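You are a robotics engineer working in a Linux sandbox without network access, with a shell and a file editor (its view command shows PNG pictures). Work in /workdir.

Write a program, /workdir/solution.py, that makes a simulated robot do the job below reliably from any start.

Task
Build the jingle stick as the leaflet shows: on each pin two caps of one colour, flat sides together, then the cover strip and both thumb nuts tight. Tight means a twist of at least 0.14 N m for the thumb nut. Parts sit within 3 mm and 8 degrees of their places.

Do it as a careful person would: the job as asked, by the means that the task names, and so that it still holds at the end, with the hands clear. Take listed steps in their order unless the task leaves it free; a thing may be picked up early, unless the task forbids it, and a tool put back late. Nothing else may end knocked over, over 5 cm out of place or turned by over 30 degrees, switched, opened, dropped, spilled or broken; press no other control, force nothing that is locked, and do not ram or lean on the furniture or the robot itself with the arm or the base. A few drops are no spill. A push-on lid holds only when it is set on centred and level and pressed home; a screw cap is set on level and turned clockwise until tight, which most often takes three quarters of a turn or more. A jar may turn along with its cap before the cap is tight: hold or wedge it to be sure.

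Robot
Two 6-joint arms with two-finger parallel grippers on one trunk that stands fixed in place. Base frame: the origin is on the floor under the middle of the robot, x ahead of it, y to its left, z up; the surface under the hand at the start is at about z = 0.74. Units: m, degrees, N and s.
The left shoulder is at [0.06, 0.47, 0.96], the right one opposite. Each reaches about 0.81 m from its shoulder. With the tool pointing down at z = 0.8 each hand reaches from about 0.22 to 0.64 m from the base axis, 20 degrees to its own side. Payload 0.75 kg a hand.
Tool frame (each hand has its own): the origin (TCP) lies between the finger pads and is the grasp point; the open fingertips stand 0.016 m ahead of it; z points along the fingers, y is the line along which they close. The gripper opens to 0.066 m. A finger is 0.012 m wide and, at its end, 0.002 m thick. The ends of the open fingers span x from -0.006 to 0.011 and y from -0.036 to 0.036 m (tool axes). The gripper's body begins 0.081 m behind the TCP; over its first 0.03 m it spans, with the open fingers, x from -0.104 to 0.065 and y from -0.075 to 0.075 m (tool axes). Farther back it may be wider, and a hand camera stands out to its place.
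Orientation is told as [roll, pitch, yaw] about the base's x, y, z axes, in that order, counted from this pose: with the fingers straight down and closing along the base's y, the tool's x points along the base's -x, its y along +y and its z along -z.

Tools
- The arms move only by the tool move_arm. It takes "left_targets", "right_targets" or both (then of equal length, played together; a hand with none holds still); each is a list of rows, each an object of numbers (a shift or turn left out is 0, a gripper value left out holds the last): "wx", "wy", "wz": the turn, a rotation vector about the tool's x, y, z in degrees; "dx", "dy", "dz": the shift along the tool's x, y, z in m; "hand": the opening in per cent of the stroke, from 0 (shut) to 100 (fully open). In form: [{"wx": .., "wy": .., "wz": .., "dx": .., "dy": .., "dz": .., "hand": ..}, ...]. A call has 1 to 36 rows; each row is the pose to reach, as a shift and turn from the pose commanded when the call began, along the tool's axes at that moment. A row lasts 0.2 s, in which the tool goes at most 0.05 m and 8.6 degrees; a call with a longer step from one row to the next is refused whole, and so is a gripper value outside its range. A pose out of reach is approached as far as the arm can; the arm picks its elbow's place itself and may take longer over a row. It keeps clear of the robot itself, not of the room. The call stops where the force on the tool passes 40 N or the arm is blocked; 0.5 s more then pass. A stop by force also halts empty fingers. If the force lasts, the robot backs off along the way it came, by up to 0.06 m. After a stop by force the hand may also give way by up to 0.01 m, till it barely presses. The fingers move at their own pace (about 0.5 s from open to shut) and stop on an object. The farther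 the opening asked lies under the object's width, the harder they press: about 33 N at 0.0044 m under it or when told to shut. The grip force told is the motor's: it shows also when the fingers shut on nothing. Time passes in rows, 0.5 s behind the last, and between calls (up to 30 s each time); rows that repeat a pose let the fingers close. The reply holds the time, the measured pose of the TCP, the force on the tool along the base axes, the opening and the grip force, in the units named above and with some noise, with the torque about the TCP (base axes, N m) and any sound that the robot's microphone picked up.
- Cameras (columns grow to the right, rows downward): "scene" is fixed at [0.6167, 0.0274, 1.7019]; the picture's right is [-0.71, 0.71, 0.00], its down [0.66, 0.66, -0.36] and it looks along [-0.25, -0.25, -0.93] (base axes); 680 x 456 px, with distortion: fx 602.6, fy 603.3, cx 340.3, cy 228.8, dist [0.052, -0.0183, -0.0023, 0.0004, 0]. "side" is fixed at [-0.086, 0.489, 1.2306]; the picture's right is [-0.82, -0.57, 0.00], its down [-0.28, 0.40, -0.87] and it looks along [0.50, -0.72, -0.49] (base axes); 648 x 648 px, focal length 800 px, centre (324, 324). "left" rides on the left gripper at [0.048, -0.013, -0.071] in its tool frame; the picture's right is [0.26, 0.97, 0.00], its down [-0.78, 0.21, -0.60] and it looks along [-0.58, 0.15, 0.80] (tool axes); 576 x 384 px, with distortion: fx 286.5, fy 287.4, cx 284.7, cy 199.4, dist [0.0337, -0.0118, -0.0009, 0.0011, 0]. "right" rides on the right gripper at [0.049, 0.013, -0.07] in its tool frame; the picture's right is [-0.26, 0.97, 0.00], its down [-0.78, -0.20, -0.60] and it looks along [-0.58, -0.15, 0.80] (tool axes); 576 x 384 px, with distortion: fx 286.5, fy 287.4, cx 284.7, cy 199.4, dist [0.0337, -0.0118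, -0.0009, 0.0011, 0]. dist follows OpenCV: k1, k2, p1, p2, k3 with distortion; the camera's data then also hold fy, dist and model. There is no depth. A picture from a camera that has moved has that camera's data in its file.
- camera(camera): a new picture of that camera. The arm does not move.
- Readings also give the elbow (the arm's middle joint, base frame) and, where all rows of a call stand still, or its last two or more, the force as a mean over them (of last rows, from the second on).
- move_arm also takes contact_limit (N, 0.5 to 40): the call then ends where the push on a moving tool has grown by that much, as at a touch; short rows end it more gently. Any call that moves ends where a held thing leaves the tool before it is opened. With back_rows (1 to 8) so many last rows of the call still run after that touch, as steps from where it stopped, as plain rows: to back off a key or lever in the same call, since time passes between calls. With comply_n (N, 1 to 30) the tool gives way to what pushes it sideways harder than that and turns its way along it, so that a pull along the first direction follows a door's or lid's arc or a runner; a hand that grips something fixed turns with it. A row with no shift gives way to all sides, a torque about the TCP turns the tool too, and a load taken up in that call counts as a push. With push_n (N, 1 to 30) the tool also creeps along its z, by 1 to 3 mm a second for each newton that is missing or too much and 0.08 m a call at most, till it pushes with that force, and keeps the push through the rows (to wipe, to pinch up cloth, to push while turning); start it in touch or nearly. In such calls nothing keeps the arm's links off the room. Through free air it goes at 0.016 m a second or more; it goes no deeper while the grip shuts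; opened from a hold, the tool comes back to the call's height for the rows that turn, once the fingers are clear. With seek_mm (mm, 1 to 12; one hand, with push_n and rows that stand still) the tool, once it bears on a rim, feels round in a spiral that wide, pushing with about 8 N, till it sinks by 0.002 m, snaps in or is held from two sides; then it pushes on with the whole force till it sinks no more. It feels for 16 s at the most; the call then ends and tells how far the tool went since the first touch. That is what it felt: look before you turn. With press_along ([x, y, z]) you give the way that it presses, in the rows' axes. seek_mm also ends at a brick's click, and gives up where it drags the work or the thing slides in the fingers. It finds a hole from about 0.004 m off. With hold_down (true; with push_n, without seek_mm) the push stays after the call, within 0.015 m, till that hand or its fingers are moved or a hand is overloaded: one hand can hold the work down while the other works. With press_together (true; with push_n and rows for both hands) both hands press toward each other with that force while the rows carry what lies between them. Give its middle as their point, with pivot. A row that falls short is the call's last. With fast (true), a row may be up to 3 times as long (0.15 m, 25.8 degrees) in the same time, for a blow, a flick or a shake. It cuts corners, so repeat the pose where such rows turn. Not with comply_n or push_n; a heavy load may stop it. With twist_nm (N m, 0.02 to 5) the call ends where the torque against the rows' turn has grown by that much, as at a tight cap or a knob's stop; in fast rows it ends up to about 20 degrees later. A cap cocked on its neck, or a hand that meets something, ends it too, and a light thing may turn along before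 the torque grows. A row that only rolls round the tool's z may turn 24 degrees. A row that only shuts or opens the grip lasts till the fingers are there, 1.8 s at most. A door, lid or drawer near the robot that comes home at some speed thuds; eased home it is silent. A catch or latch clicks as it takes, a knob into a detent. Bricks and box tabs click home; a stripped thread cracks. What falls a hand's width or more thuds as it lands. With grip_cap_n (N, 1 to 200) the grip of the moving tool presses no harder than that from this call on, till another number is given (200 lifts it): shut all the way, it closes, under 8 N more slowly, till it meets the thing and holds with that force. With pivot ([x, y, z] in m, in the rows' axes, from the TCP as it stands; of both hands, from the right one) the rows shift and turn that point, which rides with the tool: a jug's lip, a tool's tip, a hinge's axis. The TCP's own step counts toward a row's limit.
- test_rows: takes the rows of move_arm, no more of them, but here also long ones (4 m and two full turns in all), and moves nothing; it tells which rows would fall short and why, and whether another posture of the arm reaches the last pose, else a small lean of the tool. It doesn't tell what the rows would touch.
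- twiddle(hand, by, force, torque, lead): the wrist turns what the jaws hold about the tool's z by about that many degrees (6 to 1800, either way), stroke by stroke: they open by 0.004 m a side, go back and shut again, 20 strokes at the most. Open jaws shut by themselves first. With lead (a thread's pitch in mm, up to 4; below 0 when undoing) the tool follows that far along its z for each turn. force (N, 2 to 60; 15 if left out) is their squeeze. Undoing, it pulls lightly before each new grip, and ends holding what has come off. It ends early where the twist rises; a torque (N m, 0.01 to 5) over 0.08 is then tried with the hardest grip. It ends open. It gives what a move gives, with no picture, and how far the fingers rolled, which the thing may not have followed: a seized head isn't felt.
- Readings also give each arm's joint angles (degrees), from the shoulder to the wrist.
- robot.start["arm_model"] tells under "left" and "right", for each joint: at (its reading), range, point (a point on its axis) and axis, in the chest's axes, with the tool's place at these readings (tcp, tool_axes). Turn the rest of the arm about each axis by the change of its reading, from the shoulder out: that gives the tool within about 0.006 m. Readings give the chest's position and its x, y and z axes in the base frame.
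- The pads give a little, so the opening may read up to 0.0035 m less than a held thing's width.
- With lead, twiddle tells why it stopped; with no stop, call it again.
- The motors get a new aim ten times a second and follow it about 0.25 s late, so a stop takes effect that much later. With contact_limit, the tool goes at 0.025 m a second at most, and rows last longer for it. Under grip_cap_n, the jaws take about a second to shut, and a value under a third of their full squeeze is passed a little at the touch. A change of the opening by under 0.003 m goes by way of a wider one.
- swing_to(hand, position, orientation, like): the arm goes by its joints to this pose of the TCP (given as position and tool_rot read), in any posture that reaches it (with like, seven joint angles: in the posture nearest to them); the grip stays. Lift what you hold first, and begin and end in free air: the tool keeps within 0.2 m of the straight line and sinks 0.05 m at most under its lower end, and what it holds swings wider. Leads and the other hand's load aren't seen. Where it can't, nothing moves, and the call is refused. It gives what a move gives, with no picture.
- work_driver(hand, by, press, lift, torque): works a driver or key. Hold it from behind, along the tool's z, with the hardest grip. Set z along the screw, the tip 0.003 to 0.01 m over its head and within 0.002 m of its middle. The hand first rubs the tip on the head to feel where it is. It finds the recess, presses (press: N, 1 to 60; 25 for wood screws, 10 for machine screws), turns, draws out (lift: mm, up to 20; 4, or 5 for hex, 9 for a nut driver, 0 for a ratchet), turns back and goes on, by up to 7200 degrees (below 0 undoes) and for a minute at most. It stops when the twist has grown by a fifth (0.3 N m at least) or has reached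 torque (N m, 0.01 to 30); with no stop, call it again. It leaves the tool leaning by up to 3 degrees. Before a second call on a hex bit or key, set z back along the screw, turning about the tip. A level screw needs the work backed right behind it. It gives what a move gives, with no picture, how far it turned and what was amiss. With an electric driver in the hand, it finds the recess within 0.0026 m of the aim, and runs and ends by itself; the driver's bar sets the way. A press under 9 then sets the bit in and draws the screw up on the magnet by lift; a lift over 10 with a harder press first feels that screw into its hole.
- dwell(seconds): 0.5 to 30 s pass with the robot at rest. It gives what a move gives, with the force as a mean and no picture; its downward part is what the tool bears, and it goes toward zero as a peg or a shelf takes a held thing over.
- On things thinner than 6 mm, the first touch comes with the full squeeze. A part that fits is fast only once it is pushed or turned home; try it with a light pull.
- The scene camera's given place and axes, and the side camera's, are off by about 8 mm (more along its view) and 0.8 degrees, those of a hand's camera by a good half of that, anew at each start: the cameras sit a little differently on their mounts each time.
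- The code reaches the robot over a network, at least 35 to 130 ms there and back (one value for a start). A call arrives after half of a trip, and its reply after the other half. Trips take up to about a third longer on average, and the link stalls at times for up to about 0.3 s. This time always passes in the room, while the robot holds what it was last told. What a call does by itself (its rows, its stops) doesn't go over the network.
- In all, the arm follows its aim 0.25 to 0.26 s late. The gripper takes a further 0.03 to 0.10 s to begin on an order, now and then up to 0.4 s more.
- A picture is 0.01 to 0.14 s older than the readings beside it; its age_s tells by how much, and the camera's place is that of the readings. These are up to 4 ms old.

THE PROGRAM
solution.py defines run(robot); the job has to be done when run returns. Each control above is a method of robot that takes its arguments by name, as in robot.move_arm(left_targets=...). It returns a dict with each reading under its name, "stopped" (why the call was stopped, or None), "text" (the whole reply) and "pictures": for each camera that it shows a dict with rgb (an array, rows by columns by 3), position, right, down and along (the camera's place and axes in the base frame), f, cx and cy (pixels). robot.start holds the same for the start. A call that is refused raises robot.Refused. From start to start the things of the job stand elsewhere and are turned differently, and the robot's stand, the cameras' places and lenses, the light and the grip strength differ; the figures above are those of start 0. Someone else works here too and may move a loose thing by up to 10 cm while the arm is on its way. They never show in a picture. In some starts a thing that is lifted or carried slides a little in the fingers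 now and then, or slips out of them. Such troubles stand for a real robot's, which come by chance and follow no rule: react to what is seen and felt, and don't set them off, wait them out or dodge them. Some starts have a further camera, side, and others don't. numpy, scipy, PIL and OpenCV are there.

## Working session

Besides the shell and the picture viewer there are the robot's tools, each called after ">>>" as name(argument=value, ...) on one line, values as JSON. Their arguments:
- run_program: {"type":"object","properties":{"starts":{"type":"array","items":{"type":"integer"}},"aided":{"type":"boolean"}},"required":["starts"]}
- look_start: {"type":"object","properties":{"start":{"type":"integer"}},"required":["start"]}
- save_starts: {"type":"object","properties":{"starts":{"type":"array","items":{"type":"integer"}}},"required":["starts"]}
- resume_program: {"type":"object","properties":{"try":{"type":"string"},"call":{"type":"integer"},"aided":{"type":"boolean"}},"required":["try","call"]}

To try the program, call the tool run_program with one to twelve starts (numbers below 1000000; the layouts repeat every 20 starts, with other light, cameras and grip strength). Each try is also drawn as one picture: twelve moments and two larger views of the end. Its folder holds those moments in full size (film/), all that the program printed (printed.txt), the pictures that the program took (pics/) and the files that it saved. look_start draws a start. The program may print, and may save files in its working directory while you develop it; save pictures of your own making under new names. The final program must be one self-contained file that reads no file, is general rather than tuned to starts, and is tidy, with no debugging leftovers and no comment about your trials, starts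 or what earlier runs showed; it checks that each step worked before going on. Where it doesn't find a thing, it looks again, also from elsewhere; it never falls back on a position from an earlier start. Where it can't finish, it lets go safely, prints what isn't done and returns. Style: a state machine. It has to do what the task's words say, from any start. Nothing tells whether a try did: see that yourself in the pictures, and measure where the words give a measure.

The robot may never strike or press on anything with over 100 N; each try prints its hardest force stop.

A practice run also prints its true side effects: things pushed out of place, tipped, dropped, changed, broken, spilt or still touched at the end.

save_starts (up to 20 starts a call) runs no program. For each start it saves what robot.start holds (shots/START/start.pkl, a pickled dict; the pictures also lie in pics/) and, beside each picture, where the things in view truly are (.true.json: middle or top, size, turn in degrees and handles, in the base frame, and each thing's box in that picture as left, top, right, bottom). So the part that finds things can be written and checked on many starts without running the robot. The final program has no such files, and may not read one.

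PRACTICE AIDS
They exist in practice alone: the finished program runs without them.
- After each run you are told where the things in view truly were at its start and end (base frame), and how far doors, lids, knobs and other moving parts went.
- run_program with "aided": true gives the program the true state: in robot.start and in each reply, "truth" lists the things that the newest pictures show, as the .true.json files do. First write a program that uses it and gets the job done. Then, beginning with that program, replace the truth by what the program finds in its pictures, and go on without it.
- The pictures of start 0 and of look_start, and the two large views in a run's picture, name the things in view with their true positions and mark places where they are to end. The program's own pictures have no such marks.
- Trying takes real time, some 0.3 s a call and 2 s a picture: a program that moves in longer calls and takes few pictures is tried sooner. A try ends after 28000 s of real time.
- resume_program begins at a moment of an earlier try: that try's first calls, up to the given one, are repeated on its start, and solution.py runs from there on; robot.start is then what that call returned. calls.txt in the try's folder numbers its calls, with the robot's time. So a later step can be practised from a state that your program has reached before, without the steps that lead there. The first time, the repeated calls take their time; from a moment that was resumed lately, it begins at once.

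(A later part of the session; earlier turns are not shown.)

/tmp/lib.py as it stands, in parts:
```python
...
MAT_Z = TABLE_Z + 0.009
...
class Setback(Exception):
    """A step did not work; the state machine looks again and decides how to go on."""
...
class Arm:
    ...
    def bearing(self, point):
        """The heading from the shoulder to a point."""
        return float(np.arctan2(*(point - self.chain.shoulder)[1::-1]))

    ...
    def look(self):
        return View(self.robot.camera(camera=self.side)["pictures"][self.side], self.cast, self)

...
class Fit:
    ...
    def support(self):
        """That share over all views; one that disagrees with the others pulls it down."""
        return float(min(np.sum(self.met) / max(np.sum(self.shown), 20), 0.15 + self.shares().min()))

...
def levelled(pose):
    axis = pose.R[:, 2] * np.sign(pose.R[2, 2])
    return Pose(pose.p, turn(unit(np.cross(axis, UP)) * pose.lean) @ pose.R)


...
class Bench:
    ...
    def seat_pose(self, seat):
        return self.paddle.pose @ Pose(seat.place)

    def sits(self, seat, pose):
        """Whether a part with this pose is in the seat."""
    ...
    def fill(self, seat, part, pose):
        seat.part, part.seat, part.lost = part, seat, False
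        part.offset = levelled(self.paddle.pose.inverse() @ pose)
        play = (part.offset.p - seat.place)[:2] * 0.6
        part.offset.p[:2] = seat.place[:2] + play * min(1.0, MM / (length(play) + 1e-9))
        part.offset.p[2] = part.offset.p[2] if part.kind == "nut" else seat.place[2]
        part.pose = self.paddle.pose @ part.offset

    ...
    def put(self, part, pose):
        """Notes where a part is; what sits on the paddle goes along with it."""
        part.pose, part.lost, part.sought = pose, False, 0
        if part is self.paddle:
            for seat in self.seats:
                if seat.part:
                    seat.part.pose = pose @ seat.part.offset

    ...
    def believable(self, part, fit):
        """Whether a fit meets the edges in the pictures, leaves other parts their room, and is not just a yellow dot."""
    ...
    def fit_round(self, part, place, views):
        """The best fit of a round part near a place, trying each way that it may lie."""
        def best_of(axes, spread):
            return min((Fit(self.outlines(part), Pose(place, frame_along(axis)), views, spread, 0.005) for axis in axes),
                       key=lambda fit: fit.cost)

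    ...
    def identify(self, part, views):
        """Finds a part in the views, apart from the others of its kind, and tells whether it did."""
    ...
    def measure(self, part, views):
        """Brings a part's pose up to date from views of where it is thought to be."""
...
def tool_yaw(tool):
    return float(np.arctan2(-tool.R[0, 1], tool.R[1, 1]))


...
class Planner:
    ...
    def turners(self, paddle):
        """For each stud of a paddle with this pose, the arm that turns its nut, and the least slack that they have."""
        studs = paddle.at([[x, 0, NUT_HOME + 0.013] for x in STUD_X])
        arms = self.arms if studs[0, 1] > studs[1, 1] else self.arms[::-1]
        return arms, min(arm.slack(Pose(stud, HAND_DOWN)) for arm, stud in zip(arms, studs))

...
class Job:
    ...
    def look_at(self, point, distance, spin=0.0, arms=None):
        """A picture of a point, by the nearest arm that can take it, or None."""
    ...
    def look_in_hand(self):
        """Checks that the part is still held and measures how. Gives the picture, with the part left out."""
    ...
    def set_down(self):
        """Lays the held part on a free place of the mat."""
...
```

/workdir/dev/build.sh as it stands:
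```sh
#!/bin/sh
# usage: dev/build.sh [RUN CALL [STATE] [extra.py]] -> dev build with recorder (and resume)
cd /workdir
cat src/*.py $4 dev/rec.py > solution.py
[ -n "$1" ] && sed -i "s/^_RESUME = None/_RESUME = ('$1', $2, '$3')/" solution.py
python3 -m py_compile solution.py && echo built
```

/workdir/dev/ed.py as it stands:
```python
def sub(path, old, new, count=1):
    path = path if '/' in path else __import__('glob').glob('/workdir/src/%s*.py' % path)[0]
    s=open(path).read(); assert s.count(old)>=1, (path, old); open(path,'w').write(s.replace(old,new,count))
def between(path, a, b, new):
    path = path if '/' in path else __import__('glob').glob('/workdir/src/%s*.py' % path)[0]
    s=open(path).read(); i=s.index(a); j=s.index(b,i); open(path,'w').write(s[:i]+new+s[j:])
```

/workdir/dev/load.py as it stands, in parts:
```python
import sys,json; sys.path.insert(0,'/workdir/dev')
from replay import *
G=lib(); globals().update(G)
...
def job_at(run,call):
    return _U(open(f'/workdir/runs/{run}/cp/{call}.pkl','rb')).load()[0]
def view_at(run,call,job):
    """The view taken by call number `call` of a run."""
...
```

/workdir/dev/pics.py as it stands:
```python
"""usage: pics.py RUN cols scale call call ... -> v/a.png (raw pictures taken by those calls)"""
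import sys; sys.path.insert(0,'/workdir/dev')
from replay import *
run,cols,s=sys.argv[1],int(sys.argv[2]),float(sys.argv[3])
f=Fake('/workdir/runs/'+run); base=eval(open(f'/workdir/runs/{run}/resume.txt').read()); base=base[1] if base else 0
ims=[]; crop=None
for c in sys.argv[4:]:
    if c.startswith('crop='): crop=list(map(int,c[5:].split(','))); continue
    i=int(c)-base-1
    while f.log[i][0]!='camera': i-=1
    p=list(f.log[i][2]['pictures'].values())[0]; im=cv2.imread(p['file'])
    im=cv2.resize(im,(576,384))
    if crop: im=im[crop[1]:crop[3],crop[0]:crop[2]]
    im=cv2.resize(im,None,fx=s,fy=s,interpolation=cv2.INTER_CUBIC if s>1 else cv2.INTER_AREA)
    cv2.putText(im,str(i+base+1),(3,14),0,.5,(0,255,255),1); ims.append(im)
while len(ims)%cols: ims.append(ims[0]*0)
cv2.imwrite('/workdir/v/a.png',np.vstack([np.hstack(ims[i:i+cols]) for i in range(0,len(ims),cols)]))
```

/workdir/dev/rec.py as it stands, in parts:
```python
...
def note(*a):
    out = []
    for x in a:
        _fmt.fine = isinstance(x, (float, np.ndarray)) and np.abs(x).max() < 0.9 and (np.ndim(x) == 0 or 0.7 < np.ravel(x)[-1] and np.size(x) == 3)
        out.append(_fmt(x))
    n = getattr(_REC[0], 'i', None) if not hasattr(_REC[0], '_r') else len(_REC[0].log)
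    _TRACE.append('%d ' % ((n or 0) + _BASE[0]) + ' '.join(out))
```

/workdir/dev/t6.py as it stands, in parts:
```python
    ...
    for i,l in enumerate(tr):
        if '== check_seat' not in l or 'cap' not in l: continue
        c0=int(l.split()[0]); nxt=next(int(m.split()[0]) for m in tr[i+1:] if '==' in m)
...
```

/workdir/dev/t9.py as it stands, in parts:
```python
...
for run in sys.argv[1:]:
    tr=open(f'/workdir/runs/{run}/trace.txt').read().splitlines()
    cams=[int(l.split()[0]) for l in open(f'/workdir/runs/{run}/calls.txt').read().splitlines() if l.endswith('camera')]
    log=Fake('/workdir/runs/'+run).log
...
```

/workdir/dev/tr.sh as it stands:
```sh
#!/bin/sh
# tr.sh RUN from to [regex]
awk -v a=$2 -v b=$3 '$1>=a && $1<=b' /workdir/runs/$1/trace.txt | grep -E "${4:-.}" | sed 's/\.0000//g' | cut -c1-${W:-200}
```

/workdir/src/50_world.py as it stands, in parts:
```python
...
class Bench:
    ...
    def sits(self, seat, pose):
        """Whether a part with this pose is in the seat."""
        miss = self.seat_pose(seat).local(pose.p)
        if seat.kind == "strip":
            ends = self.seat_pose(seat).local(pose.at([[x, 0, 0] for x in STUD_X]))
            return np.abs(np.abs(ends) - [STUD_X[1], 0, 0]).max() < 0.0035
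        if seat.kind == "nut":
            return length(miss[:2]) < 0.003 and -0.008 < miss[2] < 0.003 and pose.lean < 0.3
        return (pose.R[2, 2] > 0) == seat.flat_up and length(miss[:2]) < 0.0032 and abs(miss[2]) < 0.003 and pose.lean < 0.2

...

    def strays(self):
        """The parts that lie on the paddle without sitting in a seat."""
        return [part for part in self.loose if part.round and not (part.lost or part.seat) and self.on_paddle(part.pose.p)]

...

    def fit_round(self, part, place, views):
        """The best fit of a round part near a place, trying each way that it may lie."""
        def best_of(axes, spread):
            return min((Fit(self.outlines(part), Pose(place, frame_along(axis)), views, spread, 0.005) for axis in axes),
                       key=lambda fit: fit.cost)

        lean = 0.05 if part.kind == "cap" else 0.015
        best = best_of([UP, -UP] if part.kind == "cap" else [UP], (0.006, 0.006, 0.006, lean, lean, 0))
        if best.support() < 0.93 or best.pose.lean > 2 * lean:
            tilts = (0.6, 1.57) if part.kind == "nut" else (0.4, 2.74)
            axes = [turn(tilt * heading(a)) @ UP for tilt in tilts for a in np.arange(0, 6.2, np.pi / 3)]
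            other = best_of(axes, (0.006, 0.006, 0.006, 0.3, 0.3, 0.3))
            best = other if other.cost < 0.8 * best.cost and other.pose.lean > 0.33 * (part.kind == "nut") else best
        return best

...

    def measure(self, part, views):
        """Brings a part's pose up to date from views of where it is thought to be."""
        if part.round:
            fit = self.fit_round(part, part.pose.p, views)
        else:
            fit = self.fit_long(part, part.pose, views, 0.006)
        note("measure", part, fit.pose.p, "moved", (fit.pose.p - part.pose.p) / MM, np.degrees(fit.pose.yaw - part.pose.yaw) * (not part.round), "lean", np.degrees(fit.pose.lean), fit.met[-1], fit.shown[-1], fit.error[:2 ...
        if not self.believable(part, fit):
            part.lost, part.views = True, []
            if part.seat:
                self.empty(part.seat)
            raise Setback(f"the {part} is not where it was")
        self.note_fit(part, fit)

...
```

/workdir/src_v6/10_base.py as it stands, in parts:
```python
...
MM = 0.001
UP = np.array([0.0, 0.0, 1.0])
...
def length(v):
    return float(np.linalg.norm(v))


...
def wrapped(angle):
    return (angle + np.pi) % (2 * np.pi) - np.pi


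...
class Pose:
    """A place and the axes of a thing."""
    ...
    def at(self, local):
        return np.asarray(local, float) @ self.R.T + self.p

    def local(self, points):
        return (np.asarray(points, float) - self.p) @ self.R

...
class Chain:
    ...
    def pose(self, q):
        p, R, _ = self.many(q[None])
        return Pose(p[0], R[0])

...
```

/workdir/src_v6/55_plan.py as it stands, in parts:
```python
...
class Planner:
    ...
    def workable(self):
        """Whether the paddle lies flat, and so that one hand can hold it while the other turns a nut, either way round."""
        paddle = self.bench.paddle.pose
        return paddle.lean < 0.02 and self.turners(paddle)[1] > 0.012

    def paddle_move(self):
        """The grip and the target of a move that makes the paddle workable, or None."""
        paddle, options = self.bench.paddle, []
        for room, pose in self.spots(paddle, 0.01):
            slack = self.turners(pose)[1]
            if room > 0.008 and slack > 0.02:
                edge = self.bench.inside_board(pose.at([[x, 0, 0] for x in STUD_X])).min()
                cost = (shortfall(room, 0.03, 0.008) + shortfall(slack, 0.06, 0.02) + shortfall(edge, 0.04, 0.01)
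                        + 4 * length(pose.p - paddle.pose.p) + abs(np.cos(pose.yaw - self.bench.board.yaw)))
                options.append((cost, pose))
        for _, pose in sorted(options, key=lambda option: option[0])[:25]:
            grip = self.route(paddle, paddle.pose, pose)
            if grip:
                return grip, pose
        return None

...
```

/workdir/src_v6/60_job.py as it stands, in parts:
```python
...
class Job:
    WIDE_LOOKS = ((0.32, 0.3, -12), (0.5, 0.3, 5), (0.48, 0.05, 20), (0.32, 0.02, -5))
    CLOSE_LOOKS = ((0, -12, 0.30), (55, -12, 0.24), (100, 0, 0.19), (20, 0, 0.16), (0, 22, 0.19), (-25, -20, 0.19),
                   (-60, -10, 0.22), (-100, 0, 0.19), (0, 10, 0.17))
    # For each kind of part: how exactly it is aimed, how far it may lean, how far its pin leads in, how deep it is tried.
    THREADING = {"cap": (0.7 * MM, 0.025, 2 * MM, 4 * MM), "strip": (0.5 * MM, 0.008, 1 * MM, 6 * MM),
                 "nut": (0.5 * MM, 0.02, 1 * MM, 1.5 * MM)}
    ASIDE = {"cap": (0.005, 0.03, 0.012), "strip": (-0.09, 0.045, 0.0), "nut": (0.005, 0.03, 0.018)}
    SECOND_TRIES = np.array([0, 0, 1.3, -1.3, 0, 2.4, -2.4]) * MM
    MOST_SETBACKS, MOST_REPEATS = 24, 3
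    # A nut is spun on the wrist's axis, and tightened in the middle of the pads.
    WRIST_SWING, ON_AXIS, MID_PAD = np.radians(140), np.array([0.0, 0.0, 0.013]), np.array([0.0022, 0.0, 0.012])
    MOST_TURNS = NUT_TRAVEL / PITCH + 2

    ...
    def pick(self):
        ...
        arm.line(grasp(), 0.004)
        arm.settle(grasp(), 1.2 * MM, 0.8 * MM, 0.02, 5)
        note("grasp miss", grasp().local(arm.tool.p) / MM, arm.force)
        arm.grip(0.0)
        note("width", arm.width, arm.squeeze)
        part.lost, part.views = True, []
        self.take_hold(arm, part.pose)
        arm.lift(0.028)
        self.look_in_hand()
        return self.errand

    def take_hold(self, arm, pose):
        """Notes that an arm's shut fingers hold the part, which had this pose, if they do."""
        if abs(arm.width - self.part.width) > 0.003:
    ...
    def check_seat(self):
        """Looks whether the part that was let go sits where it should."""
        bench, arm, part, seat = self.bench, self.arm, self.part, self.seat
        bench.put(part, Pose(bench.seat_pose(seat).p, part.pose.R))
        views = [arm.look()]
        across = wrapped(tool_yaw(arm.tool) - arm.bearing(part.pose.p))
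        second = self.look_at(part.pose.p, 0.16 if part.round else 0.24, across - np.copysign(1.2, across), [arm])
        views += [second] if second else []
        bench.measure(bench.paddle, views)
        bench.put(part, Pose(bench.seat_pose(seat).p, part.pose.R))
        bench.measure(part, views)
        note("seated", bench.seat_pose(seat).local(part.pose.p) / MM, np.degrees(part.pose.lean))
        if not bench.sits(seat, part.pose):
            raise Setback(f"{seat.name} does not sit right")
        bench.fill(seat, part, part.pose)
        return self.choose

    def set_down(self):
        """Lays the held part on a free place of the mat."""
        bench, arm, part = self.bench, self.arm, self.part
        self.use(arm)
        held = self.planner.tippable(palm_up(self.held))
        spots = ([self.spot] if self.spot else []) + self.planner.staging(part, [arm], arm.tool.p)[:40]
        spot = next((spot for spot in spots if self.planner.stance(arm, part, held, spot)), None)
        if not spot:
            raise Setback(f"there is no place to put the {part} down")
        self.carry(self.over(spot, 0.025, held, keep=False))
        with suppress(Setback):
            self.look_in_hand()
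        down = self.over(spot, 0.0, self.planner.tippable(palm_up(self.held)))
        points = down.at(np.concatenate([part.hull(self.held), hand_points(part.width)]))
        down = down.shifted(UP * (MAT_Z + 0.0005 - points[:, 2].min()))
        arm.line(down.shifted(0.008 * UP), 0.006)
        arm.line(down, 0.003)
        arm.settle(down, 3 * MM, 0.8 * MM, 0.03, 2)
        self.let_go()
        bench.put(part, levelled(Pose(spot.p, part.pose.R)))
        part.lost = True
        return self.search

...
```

```bash
cd /workdir; cat > /tmp/e3.py <<'EOF'
from ed import *
sub('60','"cap": (0.7 * MM, 0.025, 2 * MM, 4 * MM)','"cap": (0.7 * MM, 0.025, 1 * MM, 4.5 * MM)')
sub('60','''            self.look_in_hand()
            height = target.local((arm.tool @ self.held).at(holes))[:, 2].max()
''','''            self.look_in_hand()
            if (arm.tool @ self.held).lean > 0.3:
                raise Setback(f"{seat.name} has tipped in the fingers")
            height = target.local((arm.tool @ self.held).at(holes))[:, 2].max()
''')
between('60','''        bench.put(part, Pose(bench.seat_pose(seat).p, part.pose.R))
        views = [arm.look()]''','''    def set_down(self):''','''        R = levelled(part.pose).R
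        across = wrapped(tool_yaw(arm.tool) - arm.bearing(part.pose.p))
        views = [arm.look()]
        for spin in (across - np.copysign(1.2, across), across - np.copysign(0.5, across)):
            bench.put(part, Pose(bench.seat_pose(seat).p, R))
            views += filter(None, [self.look_at(part.pose.p, 0.16 if part.round else 0.24, spin, [arm])])
            bench.measure(bench.paddle, views)
            bench.put(part, Pose(bench.seat_pose(seat).p, R))
            bench.measure(part, views, seat)
            note("seated", bench.seat_pose(seat).local(part.pose.p) / MM, np.degrees(part.pose.lean))
            if bench.sits(seat, part.pose):
                bench.fill(seat, part, part.pose)
                return self.choose
        raise Setback(f"{seat.name} does not sit right")

''')
sub('50','''    def measure(self, part, views):
        """Brings a part's pose up to date from views of where it is thought to be."""
        if part.round:
            fit = self.fit_round(part, part.pose.p, views)
''','''    def measure(self, part, views, seat=None):
        """Brings a part's pose up to date from views of where it is thought to be, perhaps in a seat."""
        if part.round:
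            fit = self.fit_round(part, part.pose.p, views, seat)
''')
sub('50','''    def fit_round(self, part, place, views):
        """The best fit of a round part near a place, trying each way that it may lie."""
''','''    def fit_round(self, part, place, views, seat=None):
        """The best fit of a round part near a place, trying each way that it may lie. A cap's silhouette is much like that
        of one that lies the other way up at another height, so the way up that its seat asks for is tried first."""
''')
sub('50','''        best = best_of([UP, -UP] if part.kind == "cap" else [UP], (0.006, 0.006, 0.006, lean, lean, 0))
''','''        if seat and seat.colour:
            best = best_of([UP if seat.flat_up else -UP], (0.003, 0.003, 0.003, lean, lean, 0))
            if best.support() > 0.75 and self.sits(seat, best.pose):
                return best
        best = best_of([UP, -UP] if part.kind == "cap" else [UP], (0.006, 0.006, 0.006, lean, lean, 0))
''')
sub('50','''length(miss[:2]) < 0.0032 and abs(miss[2]) < 0.003 and pose.lean < 0.2''','''length(miss[:2]) < 0.0032 and -0.0028 < miss[2] < 0.0034 and pose.lean < 0.2''')
sub('55','''        paddle = self.bench.paddle.pose
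        return paddle.lean < 0.02 and self.turners(paddle)[1] > 0.012
''','''        return not self.bench.propped() and self.turners(self.bench.paddle.pose)[1] > 0.012
''')
sub('55','''            if room > 0.008 and slack > 0.02:
''','''            if room > 0.008 and slack > 0.02 and not (self.bench.propped() and abs(paddle.pose.local(pose.p)[1]) < 0.035):
''')
sub('55','''        """The grip and the target of a move that makes the paddle workable, or None."""''','''        """The grip and the target of a move that makes the paddle workable and gets it off what props it up, or None."""''')
sub('50','''    def strays(self):''','''    def propped(self):
        """Whether the paddle rests on something other than the mat."""
        return self.paddle.pose.lean > 0.02 or self.paddle.pose.p[2] > MAT_Z + 0.006

    def strays(self):''')
EOF
PYTHONPATH=dev python /tmp/e3.py; sed -n '/^class Pose/,/^class /p' src/10_base.py | grep -A4 "def lean"; dev/build.sh; cat > /tmp/t10.py <<'EOF'
import sys,os,re; sys.path.insert(0,'/workdir/dev')
from load import *
G['note']=lambda *a:print(*a) if a[0]=='found' else None
np.set_printoptions(precision=4,suppress=True,linewidth=200)
run='032_start30'; job=job_at(run,51); b=job.bench
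cams=[int(l.split()[0]) for l in open(f'/workdir/runs/{run}/calls.txt').read().splitlines() if l.endswith('camera')]
views=[view_at(run,c,job) for c in cams if c<=51]
nut=b.loose[-1]; print(b.identify(nut,views))
v=view_at(run,20,job); f=b.fit_round(nut,nut.pose.p,[v]); print(f.met,f.shown,f.pose.p)
for c in (54,62):
    nut.lost=True; nut.pose=Pose(b.board.p); print(c,b.identify(nut,[view_at(run,c,job)]))
run='032_start35'; job=job_at(run,81); b=job.bench; views=[view_at(run,c,job) for c in (82,84)]
b.put(job.part,b.seat_pose(job.seat)); b.measure(b.paddle,views); b.put(job.part,b.seat_pose(job.seat)); b.measure(job.part,views,job.seat); print(b.sits(job.seat,job.part.pose))
run='032_start31'; job=job_at(run,732); b=job.bench; b.measure(b.paddle,[view_at(run,734,job)]); print('ok')
EOF
python /tmp/t10.py
```

```text
    def lean(self):
        """How far the z axis is from the vertical, whichever way up."""
        return float(np.arccos(min(1.0, abs(self.R[2, 2]))))


built
found nut [ 0.2687 -0.1367  0.7528] [ 0. -0.  1.] -1.0726003962417428e-15 1.0
True
[array([42., 16.])] [array([42., 16.])] [ 0.2685 -0.1364  0.752 ]
54 False
62 False
False
ok
```

```bash
cd /workdir; PYTHONPATH=dev python - <<'EOF'
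from ed import *
sub('50','if best.support() > 0.75 and self.sits(seat, best.pose):','if self.believable(part, best) and self.sits(seat, best.pose):')
EOF
dev/build.sh; python /tmp/t10.py | tail -2; cat > /tmp/t11.py <<'EOF'
import sys,os,re; sys.path.insert(0,'/workdir/dev')
from load import *
G['note']=lambda *a:None
np.set_printoptions(precision=1,suppress=True,linewidth=200)
for run in sys.argv[1:]:
    tr=open(f'/workdir/runs/{run}/trace.txt').read().splitlines()
    cams=[int(l.split()[0]) for l in open(f'/workdir/runs/{run}/calls.txt').read().splitlines() if l.endswith('camera')]
    out=[]
    for i,l in enumerate(tr):
        if '== check_seat' not in l: continue
        c0=int(l.split()[0]); nxt=next(int(m.split()[0]) for m in tr[i+1:] if '==' in m)
        job=job_at(run,c0); b=job.bench; part,seat=job.part,job.seat
        views=[view_at(run,c,job) for c in cams if c0<c<=nxt]; R=levelled(part.pose).R
        try:
            b.put(part,Pose(b.seat_pose(seat).p,R)); b.measure(b.paddle,views); b.put(part,Pose(b.seat_pose(seat).p,R)); b.measure(part,views,seat)
            out.append(f"{c0}:{'ok' if b.sits(seat,part.pose) else 'NO'}")
        except Setback as e: out.append(f"{c0}:{e}")
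    print(run,*out)
EOF
python /tmp/t11.py 032_start35 032_start31 032_start32 032_start21 032_start23
```

```text
built
True
ok
032_start35 81:ok 126:ok 179:NO 233:NO
032_start31 106:ok 137:ok 172:ok 201:ok 248:ok 276:ok 371:NO 422:ok 450:ok 534:ok 583:ok 616:ok
032_start32 107:ok 138:ok 169:ok 202:ok 232:NO 266:ok 321:ok 355:the red cap is not where it was 410:ok 439:ok 471:ok 502:ok
032_start21 103:ok 136:ok 166:ok 198:ok 227:ok 255:ok 313:ok 344:ok 419:ok 450:ok 481:ok
032_start23 141:ok 169:ok 197:ok 228:ok 256:ok 286:ok 318:ok 349:ok 380:ok 409:ok 442:ok
```

>>> run_program(starts=[40,42,44,48,53])

```text
start 40: the program ran to its end; ended at 714 s after 460 calls; force stops 0; side effects: none; picture: runs/033_start40/film.png
truly, at the start (base frame, m): jingle paddle middle [0.423, -0.179, 0.772], turned 97.0 degrees; blue jingle cap middle [0.349, 0.04, 0.76], turned 90.0 degrees; blue jingle cap middle [0.426, -0.475, 0.76], turned 90.0 degrees; yellow jingle cap middle [0.424, 0.11, 0.76], turned 90.0 degrees; yellow jingle cap middle [0.351, -0.35, 0.76], turned 90.0 degrees; green jingle cap middle [0.351, -0.415, 0.76], turned 90.0 degrees; green jingle cap middle [0.349, 0.11, 0.76], turned 90.0 degrees; red jingle cap middle [0.351, -0.48, 0.76], turned 90.0 degrees; red jingle cap middle [0.424, 0.04, 0.76], turned 90.0 degrees; cover strip middle [0.345, -0.145, 0.76], turned -90.0 degrees; thumb nut middle [0.301, 0.194, 0.75], turned 177.0 degrees; thumb nut middle [0.279, -0.475, 0.754], turned 6.0 degrees; jingle stick project board middle [0.39, -0.175, 0.751], turned -90.0 degrees; jingle stick leaflet middle [0.711, -0.247, 0.873], turned -86.0 degrees
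truly, at the end (base frame, m): jingle paddle middle [0.272, -0.047, 0.772], turned 90.0 degrees; blue jingle cap middle [0.272, -0.169, 0.766], turned 91.0 degrees; blue jingle cap middle [0.273, -0.17, 0.772], turned 149.0 degrees; yellow jingle cap middle [0.272, -0.125, 0.766], turned 34.0 degrees; yellow jingle cap middle [0.273, -0.125, 0.772], turned 119.0 degrees; green jingle cap middle [0.273, -0.082, 0.766], turned 135.0 degrees; green jingle cap middle [0.272, -0.082, 0.772], turned 61.0 degrees; red jingle cap middle [0.273, -0.037, 0.766], turned 149.0 degrees; red jingle cap middle [0.272, -0.039, 0.772], turned 76.0 degrees; cover strip middle [0.273, -0.104, 0.783], turned -90.0 degrees; thumb nut middle [0.301, 0.194, 0.75], turned 177.0 degrees; thumb nut middle [0.272, -0.212, 0.796], turned 47.0 degrees; teal t-shirt middle [0.61, -0.678, 0.776], its own corners (two of the hem, then the upper outer ends) [[0.605, -0.599, 0.745], [0.613, -0.671, 0.745], [0.511, -0.727, 0.745], [0.686, -0.623, 0.745]], the middle of its top edge [0.587, -0.762, 0.749], 20% lying open; shirt basket middle [0.6, -0.674, 0.765], turned -180.0 degrees; jingle stick project board middle [0.39, -0.175, 0.751], turned -90.0 degrees
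pick: the nut is not where it was
pick: the nut is not where it was
pick: the nut is not where it was
pick: the nut is not where it was
Not done: the thumb nut at the head is not tight; the thumb nut at the handle is not in place

start 42: the program ran to its end; ended at 1034 s after 629 calls; force stops 0; side effects: none; picture: runs/033_start42/film.png
truly, at the start (base frame, m): jingle paddle middle [0.455, -0.188, 0.772], turned 101.0 degrees; blue jingle cap middle [0.367, 0.041, 0.76], turned 89.0 degrees; blue jingle cap middle [0.435, -0.475, 0.76], turned 89.0 degrees; yellow jingle cap middle [0.442, 0.11, 0.76], turned 89.0 degrees; yellow jingle cap middle [0.362, -0.349, 0.76], turned 89.0 degrees; green jingle cap middle [0.361, -0.414, 0.76], turned 89.0 degrees; green jingle cap middle [0.367, 0.111, 0.76], turned 89.0 degrees; red jingle cap middle [0.36, -0.479, 0.76], turned 89.0 degrees; red jingle cap middle [0.442, 0.04, 0.76], turned 89.0 degrees; cover strip middle [0.359, -0.144, 0.76], turned -91.0 degrees; thumb nut middle [0.495, 0.02, 0.754], turned -5.0 degrees; thumb nut middle [0.291, -0.433, 0.754], turned -142.0 degrees; jingle stick project board middle [0.404, -0.175, 0.751], turned -91.0 degrees; jingle stick leaflet middle [0.716, -0.249, 0.873], turned -78.0 degrees
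truly, at the end (base frame, m): jingle paddle middle [0.287, -0.021, 0.772], turned 89.0 degrees; blue jingle cap middle [0.285, -0.144, 0.766], turned 118.0 degrees; blue jingle cap middle [0.286, -0.143, 0.772], turned 148.0 degrees; yellow jingle cap middle [0.285, -0.099, 0.766], turned 44.0 degrees; yellow jingle cap middle [0.286, -0.099, 0.772], turned 133.0 degrees; green jingle cap middle [0.286, -0.057, 0.766], turned 132.0 degrees; green jingle cap middle [0.287, -0.057, 0.772], turned 73.0 degrees; red jingle cap middle [0.287, -0.012, 0.766], turned 147.0 degrees; red jingle cap middle [0.289, -0.012, 0.772], turned 73.0 degrees; cover strip middle [0.287, -0.078, 0.783], turned -91.0 degrees; thumb nut middle [0.288, 0.03, 0.792], turned -36.0 degrees; thumb nut middle [0.284, -0.186, 0.792], turned -132.0 degrees; teal t-shirt middle [0.61, -0.678, 0.776], its own corners (two of the hem, then the upper outer ends) [[0.605, -0.599, 0.745], [0.613, -0.671, 0.745], [0.511, -0.727, 0.745], [0.686, -0.623, 0.745]], the middle of its top edge [0.587, -0.762, 0.749], 20% lying open; shirt basket middle [0.6, -0.674, 0.765], turned -180.0 degrees; jingle stick project board middle [0.404, -0.175, 0.751], turned -91.0 degrees
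The jingle stick is built.

start 44: the program ran to its end; ended at 1163 s after 669 calls; force stops 0; side effects: none; picture: runs/033_start44/film.png
truly, at the start (base frame, m): jingle paddle middle [0.465, -0.226, 0.772], turned -99.0 degrees; blue jingle cap middle [0.315, -0.01, 0.76], turned 90.0 degrees; blue jingle cap middle [0.39, -0.525, 0.76], turned 90.0 degrees; yellow jingle cap middle [0.39, 0.06, 0.76], turned 90.0 degrees; yellow jingle cap middle [0.315, -0.4, 0.76], turned 90.0 degrees; green jingle cap middle [0.315, -0.465, 0.76], turned 90.0 degrees; green jingle cap middle [0.315, 0.06, 0.76], turned 90.0 degrees; red jingle cap middle [0.315, -0.53, 0.76], turned 90.0 degrees; red jingle cap middle [0.39, -0.01, 0.76], turned 90.0 degrees; cover strip middle [0.31, -0.195, 0.76], turned -90.0 degrees; thumb nut middle [0.349, -0.125, 0.754], turned 132.0 degrees; thumb nut middle [0.494, -0.519, 0.754], turned 64.0 degrees; jingle stick project board middle [0.355, -0.225, 0.751], turned -90.0 degrees; jingle stick leaflet middle [0.652, -0.295, 0.873], turned -91.0 degrees
truly, at the end (base frame, m): jingle paddle middle [0.46, -0.086, 0.772], turned -90.0 degrees; blue jingle cap middle [0.46, 0.036, 0.766], turned 89.0 degrees; blue jingle cap middle [0.46, 0.036, 0.772], turned -76.0 degrees; yellow jingle cap middle [0.46, -0.007, 0.766], turned 73.0 degrees; yellow jingle cap middle [0.46, -0.007, 0.772], turned 73.0 degrees; green jingle cap middle [0.46, -0.051, 0.766], turned 118.0 degrees; green jingle cap middle [0.46, -0.052, 0.772], turned 75.0 degrees; red jingle cap middle [0.46, -0.096, 0.766], turned 179.0 degrees; red jingle cap middle [0.46, -0.097, 0.772], turned 75.0 degrees; cover strip middle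 [0.459, -0.03, 0.783], turned -90.0 degrees; thumb nut middle [0.459, 0.079, 0.792], turned -49.0 degrees; thumb nut middle [0.46, -0.137, 0.792], turned 172.0 degrees; jingle stick project board middle [0.355, -0.225, 0.751], turned -90.0 degrees; teal t-shirt middle [0.56, -0.728, 0.776], its own corners (two of the hem, then the upper outer ends) [[0.555, -0.649, 0.745], [0.563, -0.721, 0.745], [0.461, -0.777, 0.745], [0.636, -0.673, 0.745]], the middle of its top edge [0.537, -0.812, 0.749], 20% lying open; shirt basket middle [0.55, -0.724, 0.765], turned -180.0 degrees; jingle stick leaflet middle [0.652, -0.295, 0.873], turned -91.0 degrees
The jingle stick is built.

start 48: the program ran to its end; ended at 1379 s after 822 calls; force stops 1, the hardest at 40 N; side effects: none; picture: runs/033_start48/film.png
truly, at the start (base frame, m): jingle paddle middle [0.519, -0.08, 0.772], turned -87.0 degrees; blue jingle cap middle [0.365, 0.14, 0.76], turned 90.0 degrees; blue jingle cap middle [0.44, -0.375, 0.76], turned 90.0 degrees; yellow jingle cap middle [0.44, 0.21, 0.76], turned 90.0 degrees; yellow jingle cap middle [0.365, -0.25, 0.76], turned 90.0 degrees; green jingle cap middle [0.365, -0.315, 0.76], turned 90.0 degrees; green jingle cap middle [0.365, 0.21, 0.76], turned 90.0 degrees; red jingle cap middle [0.365, -0.38, 0.76], turned 90.0 degrees; red jingle cap middle [0.44, 0.14, 0.76], turned 90.0 degrees; cover strip middle [0.36, -0.045, 0.76], turned -90.0 degrees; thumb nut middle [0.324, 0.292, 0.75], turned -56.0 degrees; thumb nut middle [0.32, -0.165, 0.754], turned 4.0 degrees; jingle stick project board middle [0.405, -0.075, 0.751], turned -90.0 degrees; jingle stick leaflet middle [0.702, -0.076, 0.873], turned -91.0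 degrees
truly, at the end (base frame, m): jingle paddle middle [0.442, -0.099, 0.772], turned -83.0 degrees; blue jingle cap middle [0.427, 0.022, 0.766], turned 97.0 degrees; blue jingle cap middle [0.428, 0.022, 0.772], turned 157.0 degrees; yellow jingle cap middle [0.432, -0.022, 0.766], turned 53.0 degrees; yellow jingle cap middle [0.432, -0.021, 0.772], turned 126.0 degrees; green jingle cap middle [0.437, -0.065, 0.766], turned 109.0 degrees; green jingle cap middle [0.437, -0.065, 0.772], turned 37.0 degrees; red jingle cap middle [0.443, -0.109, 0.766], turned 126.0 degrees; red jingle cap middle [0.443, -0.108, 0.772], turned 52.0 degrees; cover strip middle [0.435, -0.042, 0.783], turned -83.0 degrees; thumb nut middle [0.423, 0.065, 0.792], turned 63.0 degrees; thumb nut middle [0.448, -0.15, 0.792], turned -75.0 degrees; teal t-shirt middle [0.61, -0.578, 0.776], its own corners (two of the hem, then the upper outer ends) [[0.605, -0.499, 0.745], [0.613, -0.571, 0.745], [0.511, -0.627, 0.745], [0.686, -0.523, 0.745]], the middle of its top edge [0.586, -0.662, 0.749], 20% lying open; shirt basket middle [0.6, -0.574, 0.765], turned -180.0 degrees
pick: stopped in row 5 (left hand): the force on the tool passed its limit at 40 N (the readings are from after the stop); the commanded pose is now the measured one
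check_seat: the thumb nut at the handle does not sit right
check_seat: the thumb nut at the handle does not sit right
The jingle stick is built.

start 53: the program ran to its end; ended at 1080 s after 659 calls; force stops 0; side effects: none; picture: runs/033_start53/film.png
truly, at the start (base frame, m): jingle paddle middle [0.384, -0.04, 0.772], turned -91.0 degrees; blue jingle cap middle [0.305, 0.204, 0.76], turned 89.0 degrees; blue jingle cap middle [0.367, -0.313, 0.76], turned 89.0 degrees; yellow jingle cap middle [0.382, 0.272, 0.76], turned 89.0 degrees; yellow jingle cap middle [0.295, -0.186, 0.76], turned 89.0 degrees; green jingle cap middle [0.293, -0.251, 0.76], turned 89.0 degrees; green jingle cap middle [0.307, 0.274, 0.76], turned 89.0 degrees; red jingle cap middle [0.292, -0.316, 0.76], turned 89.0 degrees; red jingle cap middle [0.38, 0.202, 0.76], turned 89.0 degrees; cover strip middle [0.295, 0.019, 0.76], turned -91.0 degrees; thumb nut middle [0.565, 0.329, 0.745], turned -110.0 degrees; thumb nut middle [0.376, -0.254, 0.754], turned -33.0 degrees; jingle stick project board middle [0.339, -0.012, 0.751], turned -91.0 degrees; jingle stick leaflet middle [0.67, 0.0, 0.873], turned -81.0 degrees
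truly, at the end (base frame, m): jingle paddle middle [0.378, -0.04, 0.772], turned -91.0 degrees; blue jingle cap middle [0.38, 0.082, 0.766], turned 88.0 degrees; blue jingle cap middle [0.38, 0.082, 0.772], turned 148.0 degrees; yellow jingle cap middle [0.379, 0.038, 0.766], turned 59.0 degrees; yellow jingle cap middle [0.379, 0.038, 0.772], turned 73.0 degrees; green jingle cap middle [0.378, -0.006, 0.766], turned 118.0 degrees; green jingle cap middle [0.38, -0.005, 0.772], turned 72.0 degrees; red jingle cap middle [0.378, -0.05, 0.766], turned 102.0 degrees; red jingle cap middle [0.378, -0.049, 0.772], turned 86.0 degrees; cover strip middle [0.379, 0.017, 0.783], turned -91.0 degrees; thumb nut middle [0.378, -0.091, 0.792], turned -172.0 degrees; thumb nut middle [0.38, 0.125, 0.792], turned 75.0 degrees; teal t-shirt middle [0.559, -0.528, 0.776], its own corners (two of the hem, then the upper outer ends) [[0.555, -0.449, 0.745], [0.563, -0.521, 0.745], [0.461, -0.577, 0.745], [0.636, -0.473, 0.745]], the middle of its top edge [0.536, -0.612, 0.749], 20% lying open; shirt basket middle [0.55, -0.525, 0.765], turned -180.0 degrees
pick: the nut is not where it was
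The jingle stick is built.
```

```bash
cd /workdir; dev/tr.sh 033_start40 0 60 "found nut"; dev/tr.sh 033_start40 405 460 "==|measure|found|SETB|grip " | grep -v "== choose\|== fetch"; grep -h -E "twists|nut home" runs/033_start*/trace.txt | cut -c1-170; python dev/pics.py 033_start40 3 1.0 $(grep camera runs/033_start40/calls.txt | awk '$1>=420{print $1}' | head -6)
```

```text
53 found nut [0.2956 0.1962 0.7490] [0.07 1.00 -0.02] 35.8 0.8239
53 found nut [0.2763 -0.4732 0.7520] [-0.00 0.00 1] -0 1
410 == place nut the thumb nut at the head
414 measure paddle [0.2684 -0.1006 0.7501] moved [-0.06 -0.77 0.52] 0.1883 lean 0.1506 [81 0 0 0 0 0 0 30 0 0 12 12 11 0] [87 0 0 0 0 0 0 44 0 0 12 12 15 0] [0.04 0.06]
425 == check_seat nut the thumb nut at the head
428 measure paddle [0.2684 -0.1010 0.7486] moved [0.07 -0.38 -1.50] -0.2529 lean 0.3835 [138 40 0 0 0 0 0 55 12 12 12 12 0 14] [145 43 0 0 0 0 0 86 12 12 12 12 0 17] [0.03 0.08]
428 measure nut [0.2686 -0.2088 0.7959] moved [-0.31 0.18 0.57] 0 lean 1.91 [38 16] [42 16] [0.06 0.07]
428 == pick nut the thumb nut at the handle
429 grip left -94.2 -34 8.13 [0.4820 0.1260 0.7538]
433 measure nut [0.2959 0.1959 0.7449] moved [0.31 -0.30 -4.16] 0 lean 89.2 [5 0] [8 0] [0.38 0.42]
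433 SETBACK the nut is not where it was
433 == recover nut the thumb nut at the handle
435 == search nut None
437 found nut [0.2954 0.1960 0.7511] [-0.04 -1.00 0.03] -162.2 0.95
437 == pick nut the thumb nut at the handle
437 grip left -92.5 -34 7.92 [0.4820 0.1260 0.7538]
441 measure nut [0.2950 0.1958 0.7481] moved [-0.47 -0.21 -3.03] 0 lean 88.6 [0 0] [3 0] [0.45 0.50]
441 SETBACK the nut is not where it was
441 == recover nut the thumb nut at the handle
443 == search nut None
445 found nut [0.2953 0.1958 0.7508] [-0.06 -1.00 0.04] -98.8 0.98
445 == pick nut the thumb nut at the handle
445 grip left -93.3 -34 7.80 [0.4820 0.1260 0.7538]
449 measure nut [0.2947 0.1955 0.7516] moved [-0.5302 -0.2634 0.7957] 0 lean 82.5 [0 0] [4 0] [0.45 0.57]
449 SETBACK the nut is not where it was
449 == recover nut the thumb nut at the handle
451 == search nut None
453 found nut [0.2948 0.1970 0.7555] [-0.15 -0.99 0.00] 172.3 0.8750
453 == pick nut the thumb nut at the handle
453 grip left -98.9 34 9.47 [0.4820 0.1260 0.7538]
457 measure nut [0.2951 0.1962 0.7503] moved [0.31 -0.80 -5.18] 0 lean 89.3 [0 0] [4 0] [0.47 1.33]
457 SETBACK the nut is not where it was
457 == finish nut the thumb nut at the handle
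513 twists [0 0 0.14 0.28 0.29] 0.2350 0.0190 32.7
522 nut home [-108.0 0.09 42.3] 0
619 twists [0 0 0.18 0.22 0.31] 0.2333 0.0192 32.9
628 nut home [108.1 0.05 42.9] 0
552 twists [0 0 0.16 0.25 0.27] 0.2250 0.0194 25
561 nut home [-108.0 0.42 40.8] 0
659 twists [0 0 0.18 0.19 0.20 0.26] 0.2133 0.0192 24.3
668 nut home [107.8 -0.01 41.6] 0
687 twists [0 0 0.24 0.30 0.33] 0.2933 0.0198 32.7
696 nut home [-107.5 -0.02 39.9] 0
812 twists [0 0 0.22 0.27 0.27] 0.2567 0.0191 32.3
821 nut home [107.8 0.24 41.6] 0
551 twists [0 0 0.15 0.11 0.06 0.05 0.09 0.28 0.27] 0.2167 0.0191 32.8
560 nut home [-107.6 -0.14 42.2] 0
649 twists [0 0 0.26 0.25 0.30] 0.2733 0.0191 32.8
658 nut home [107.9 0.00 43.3] 0
```

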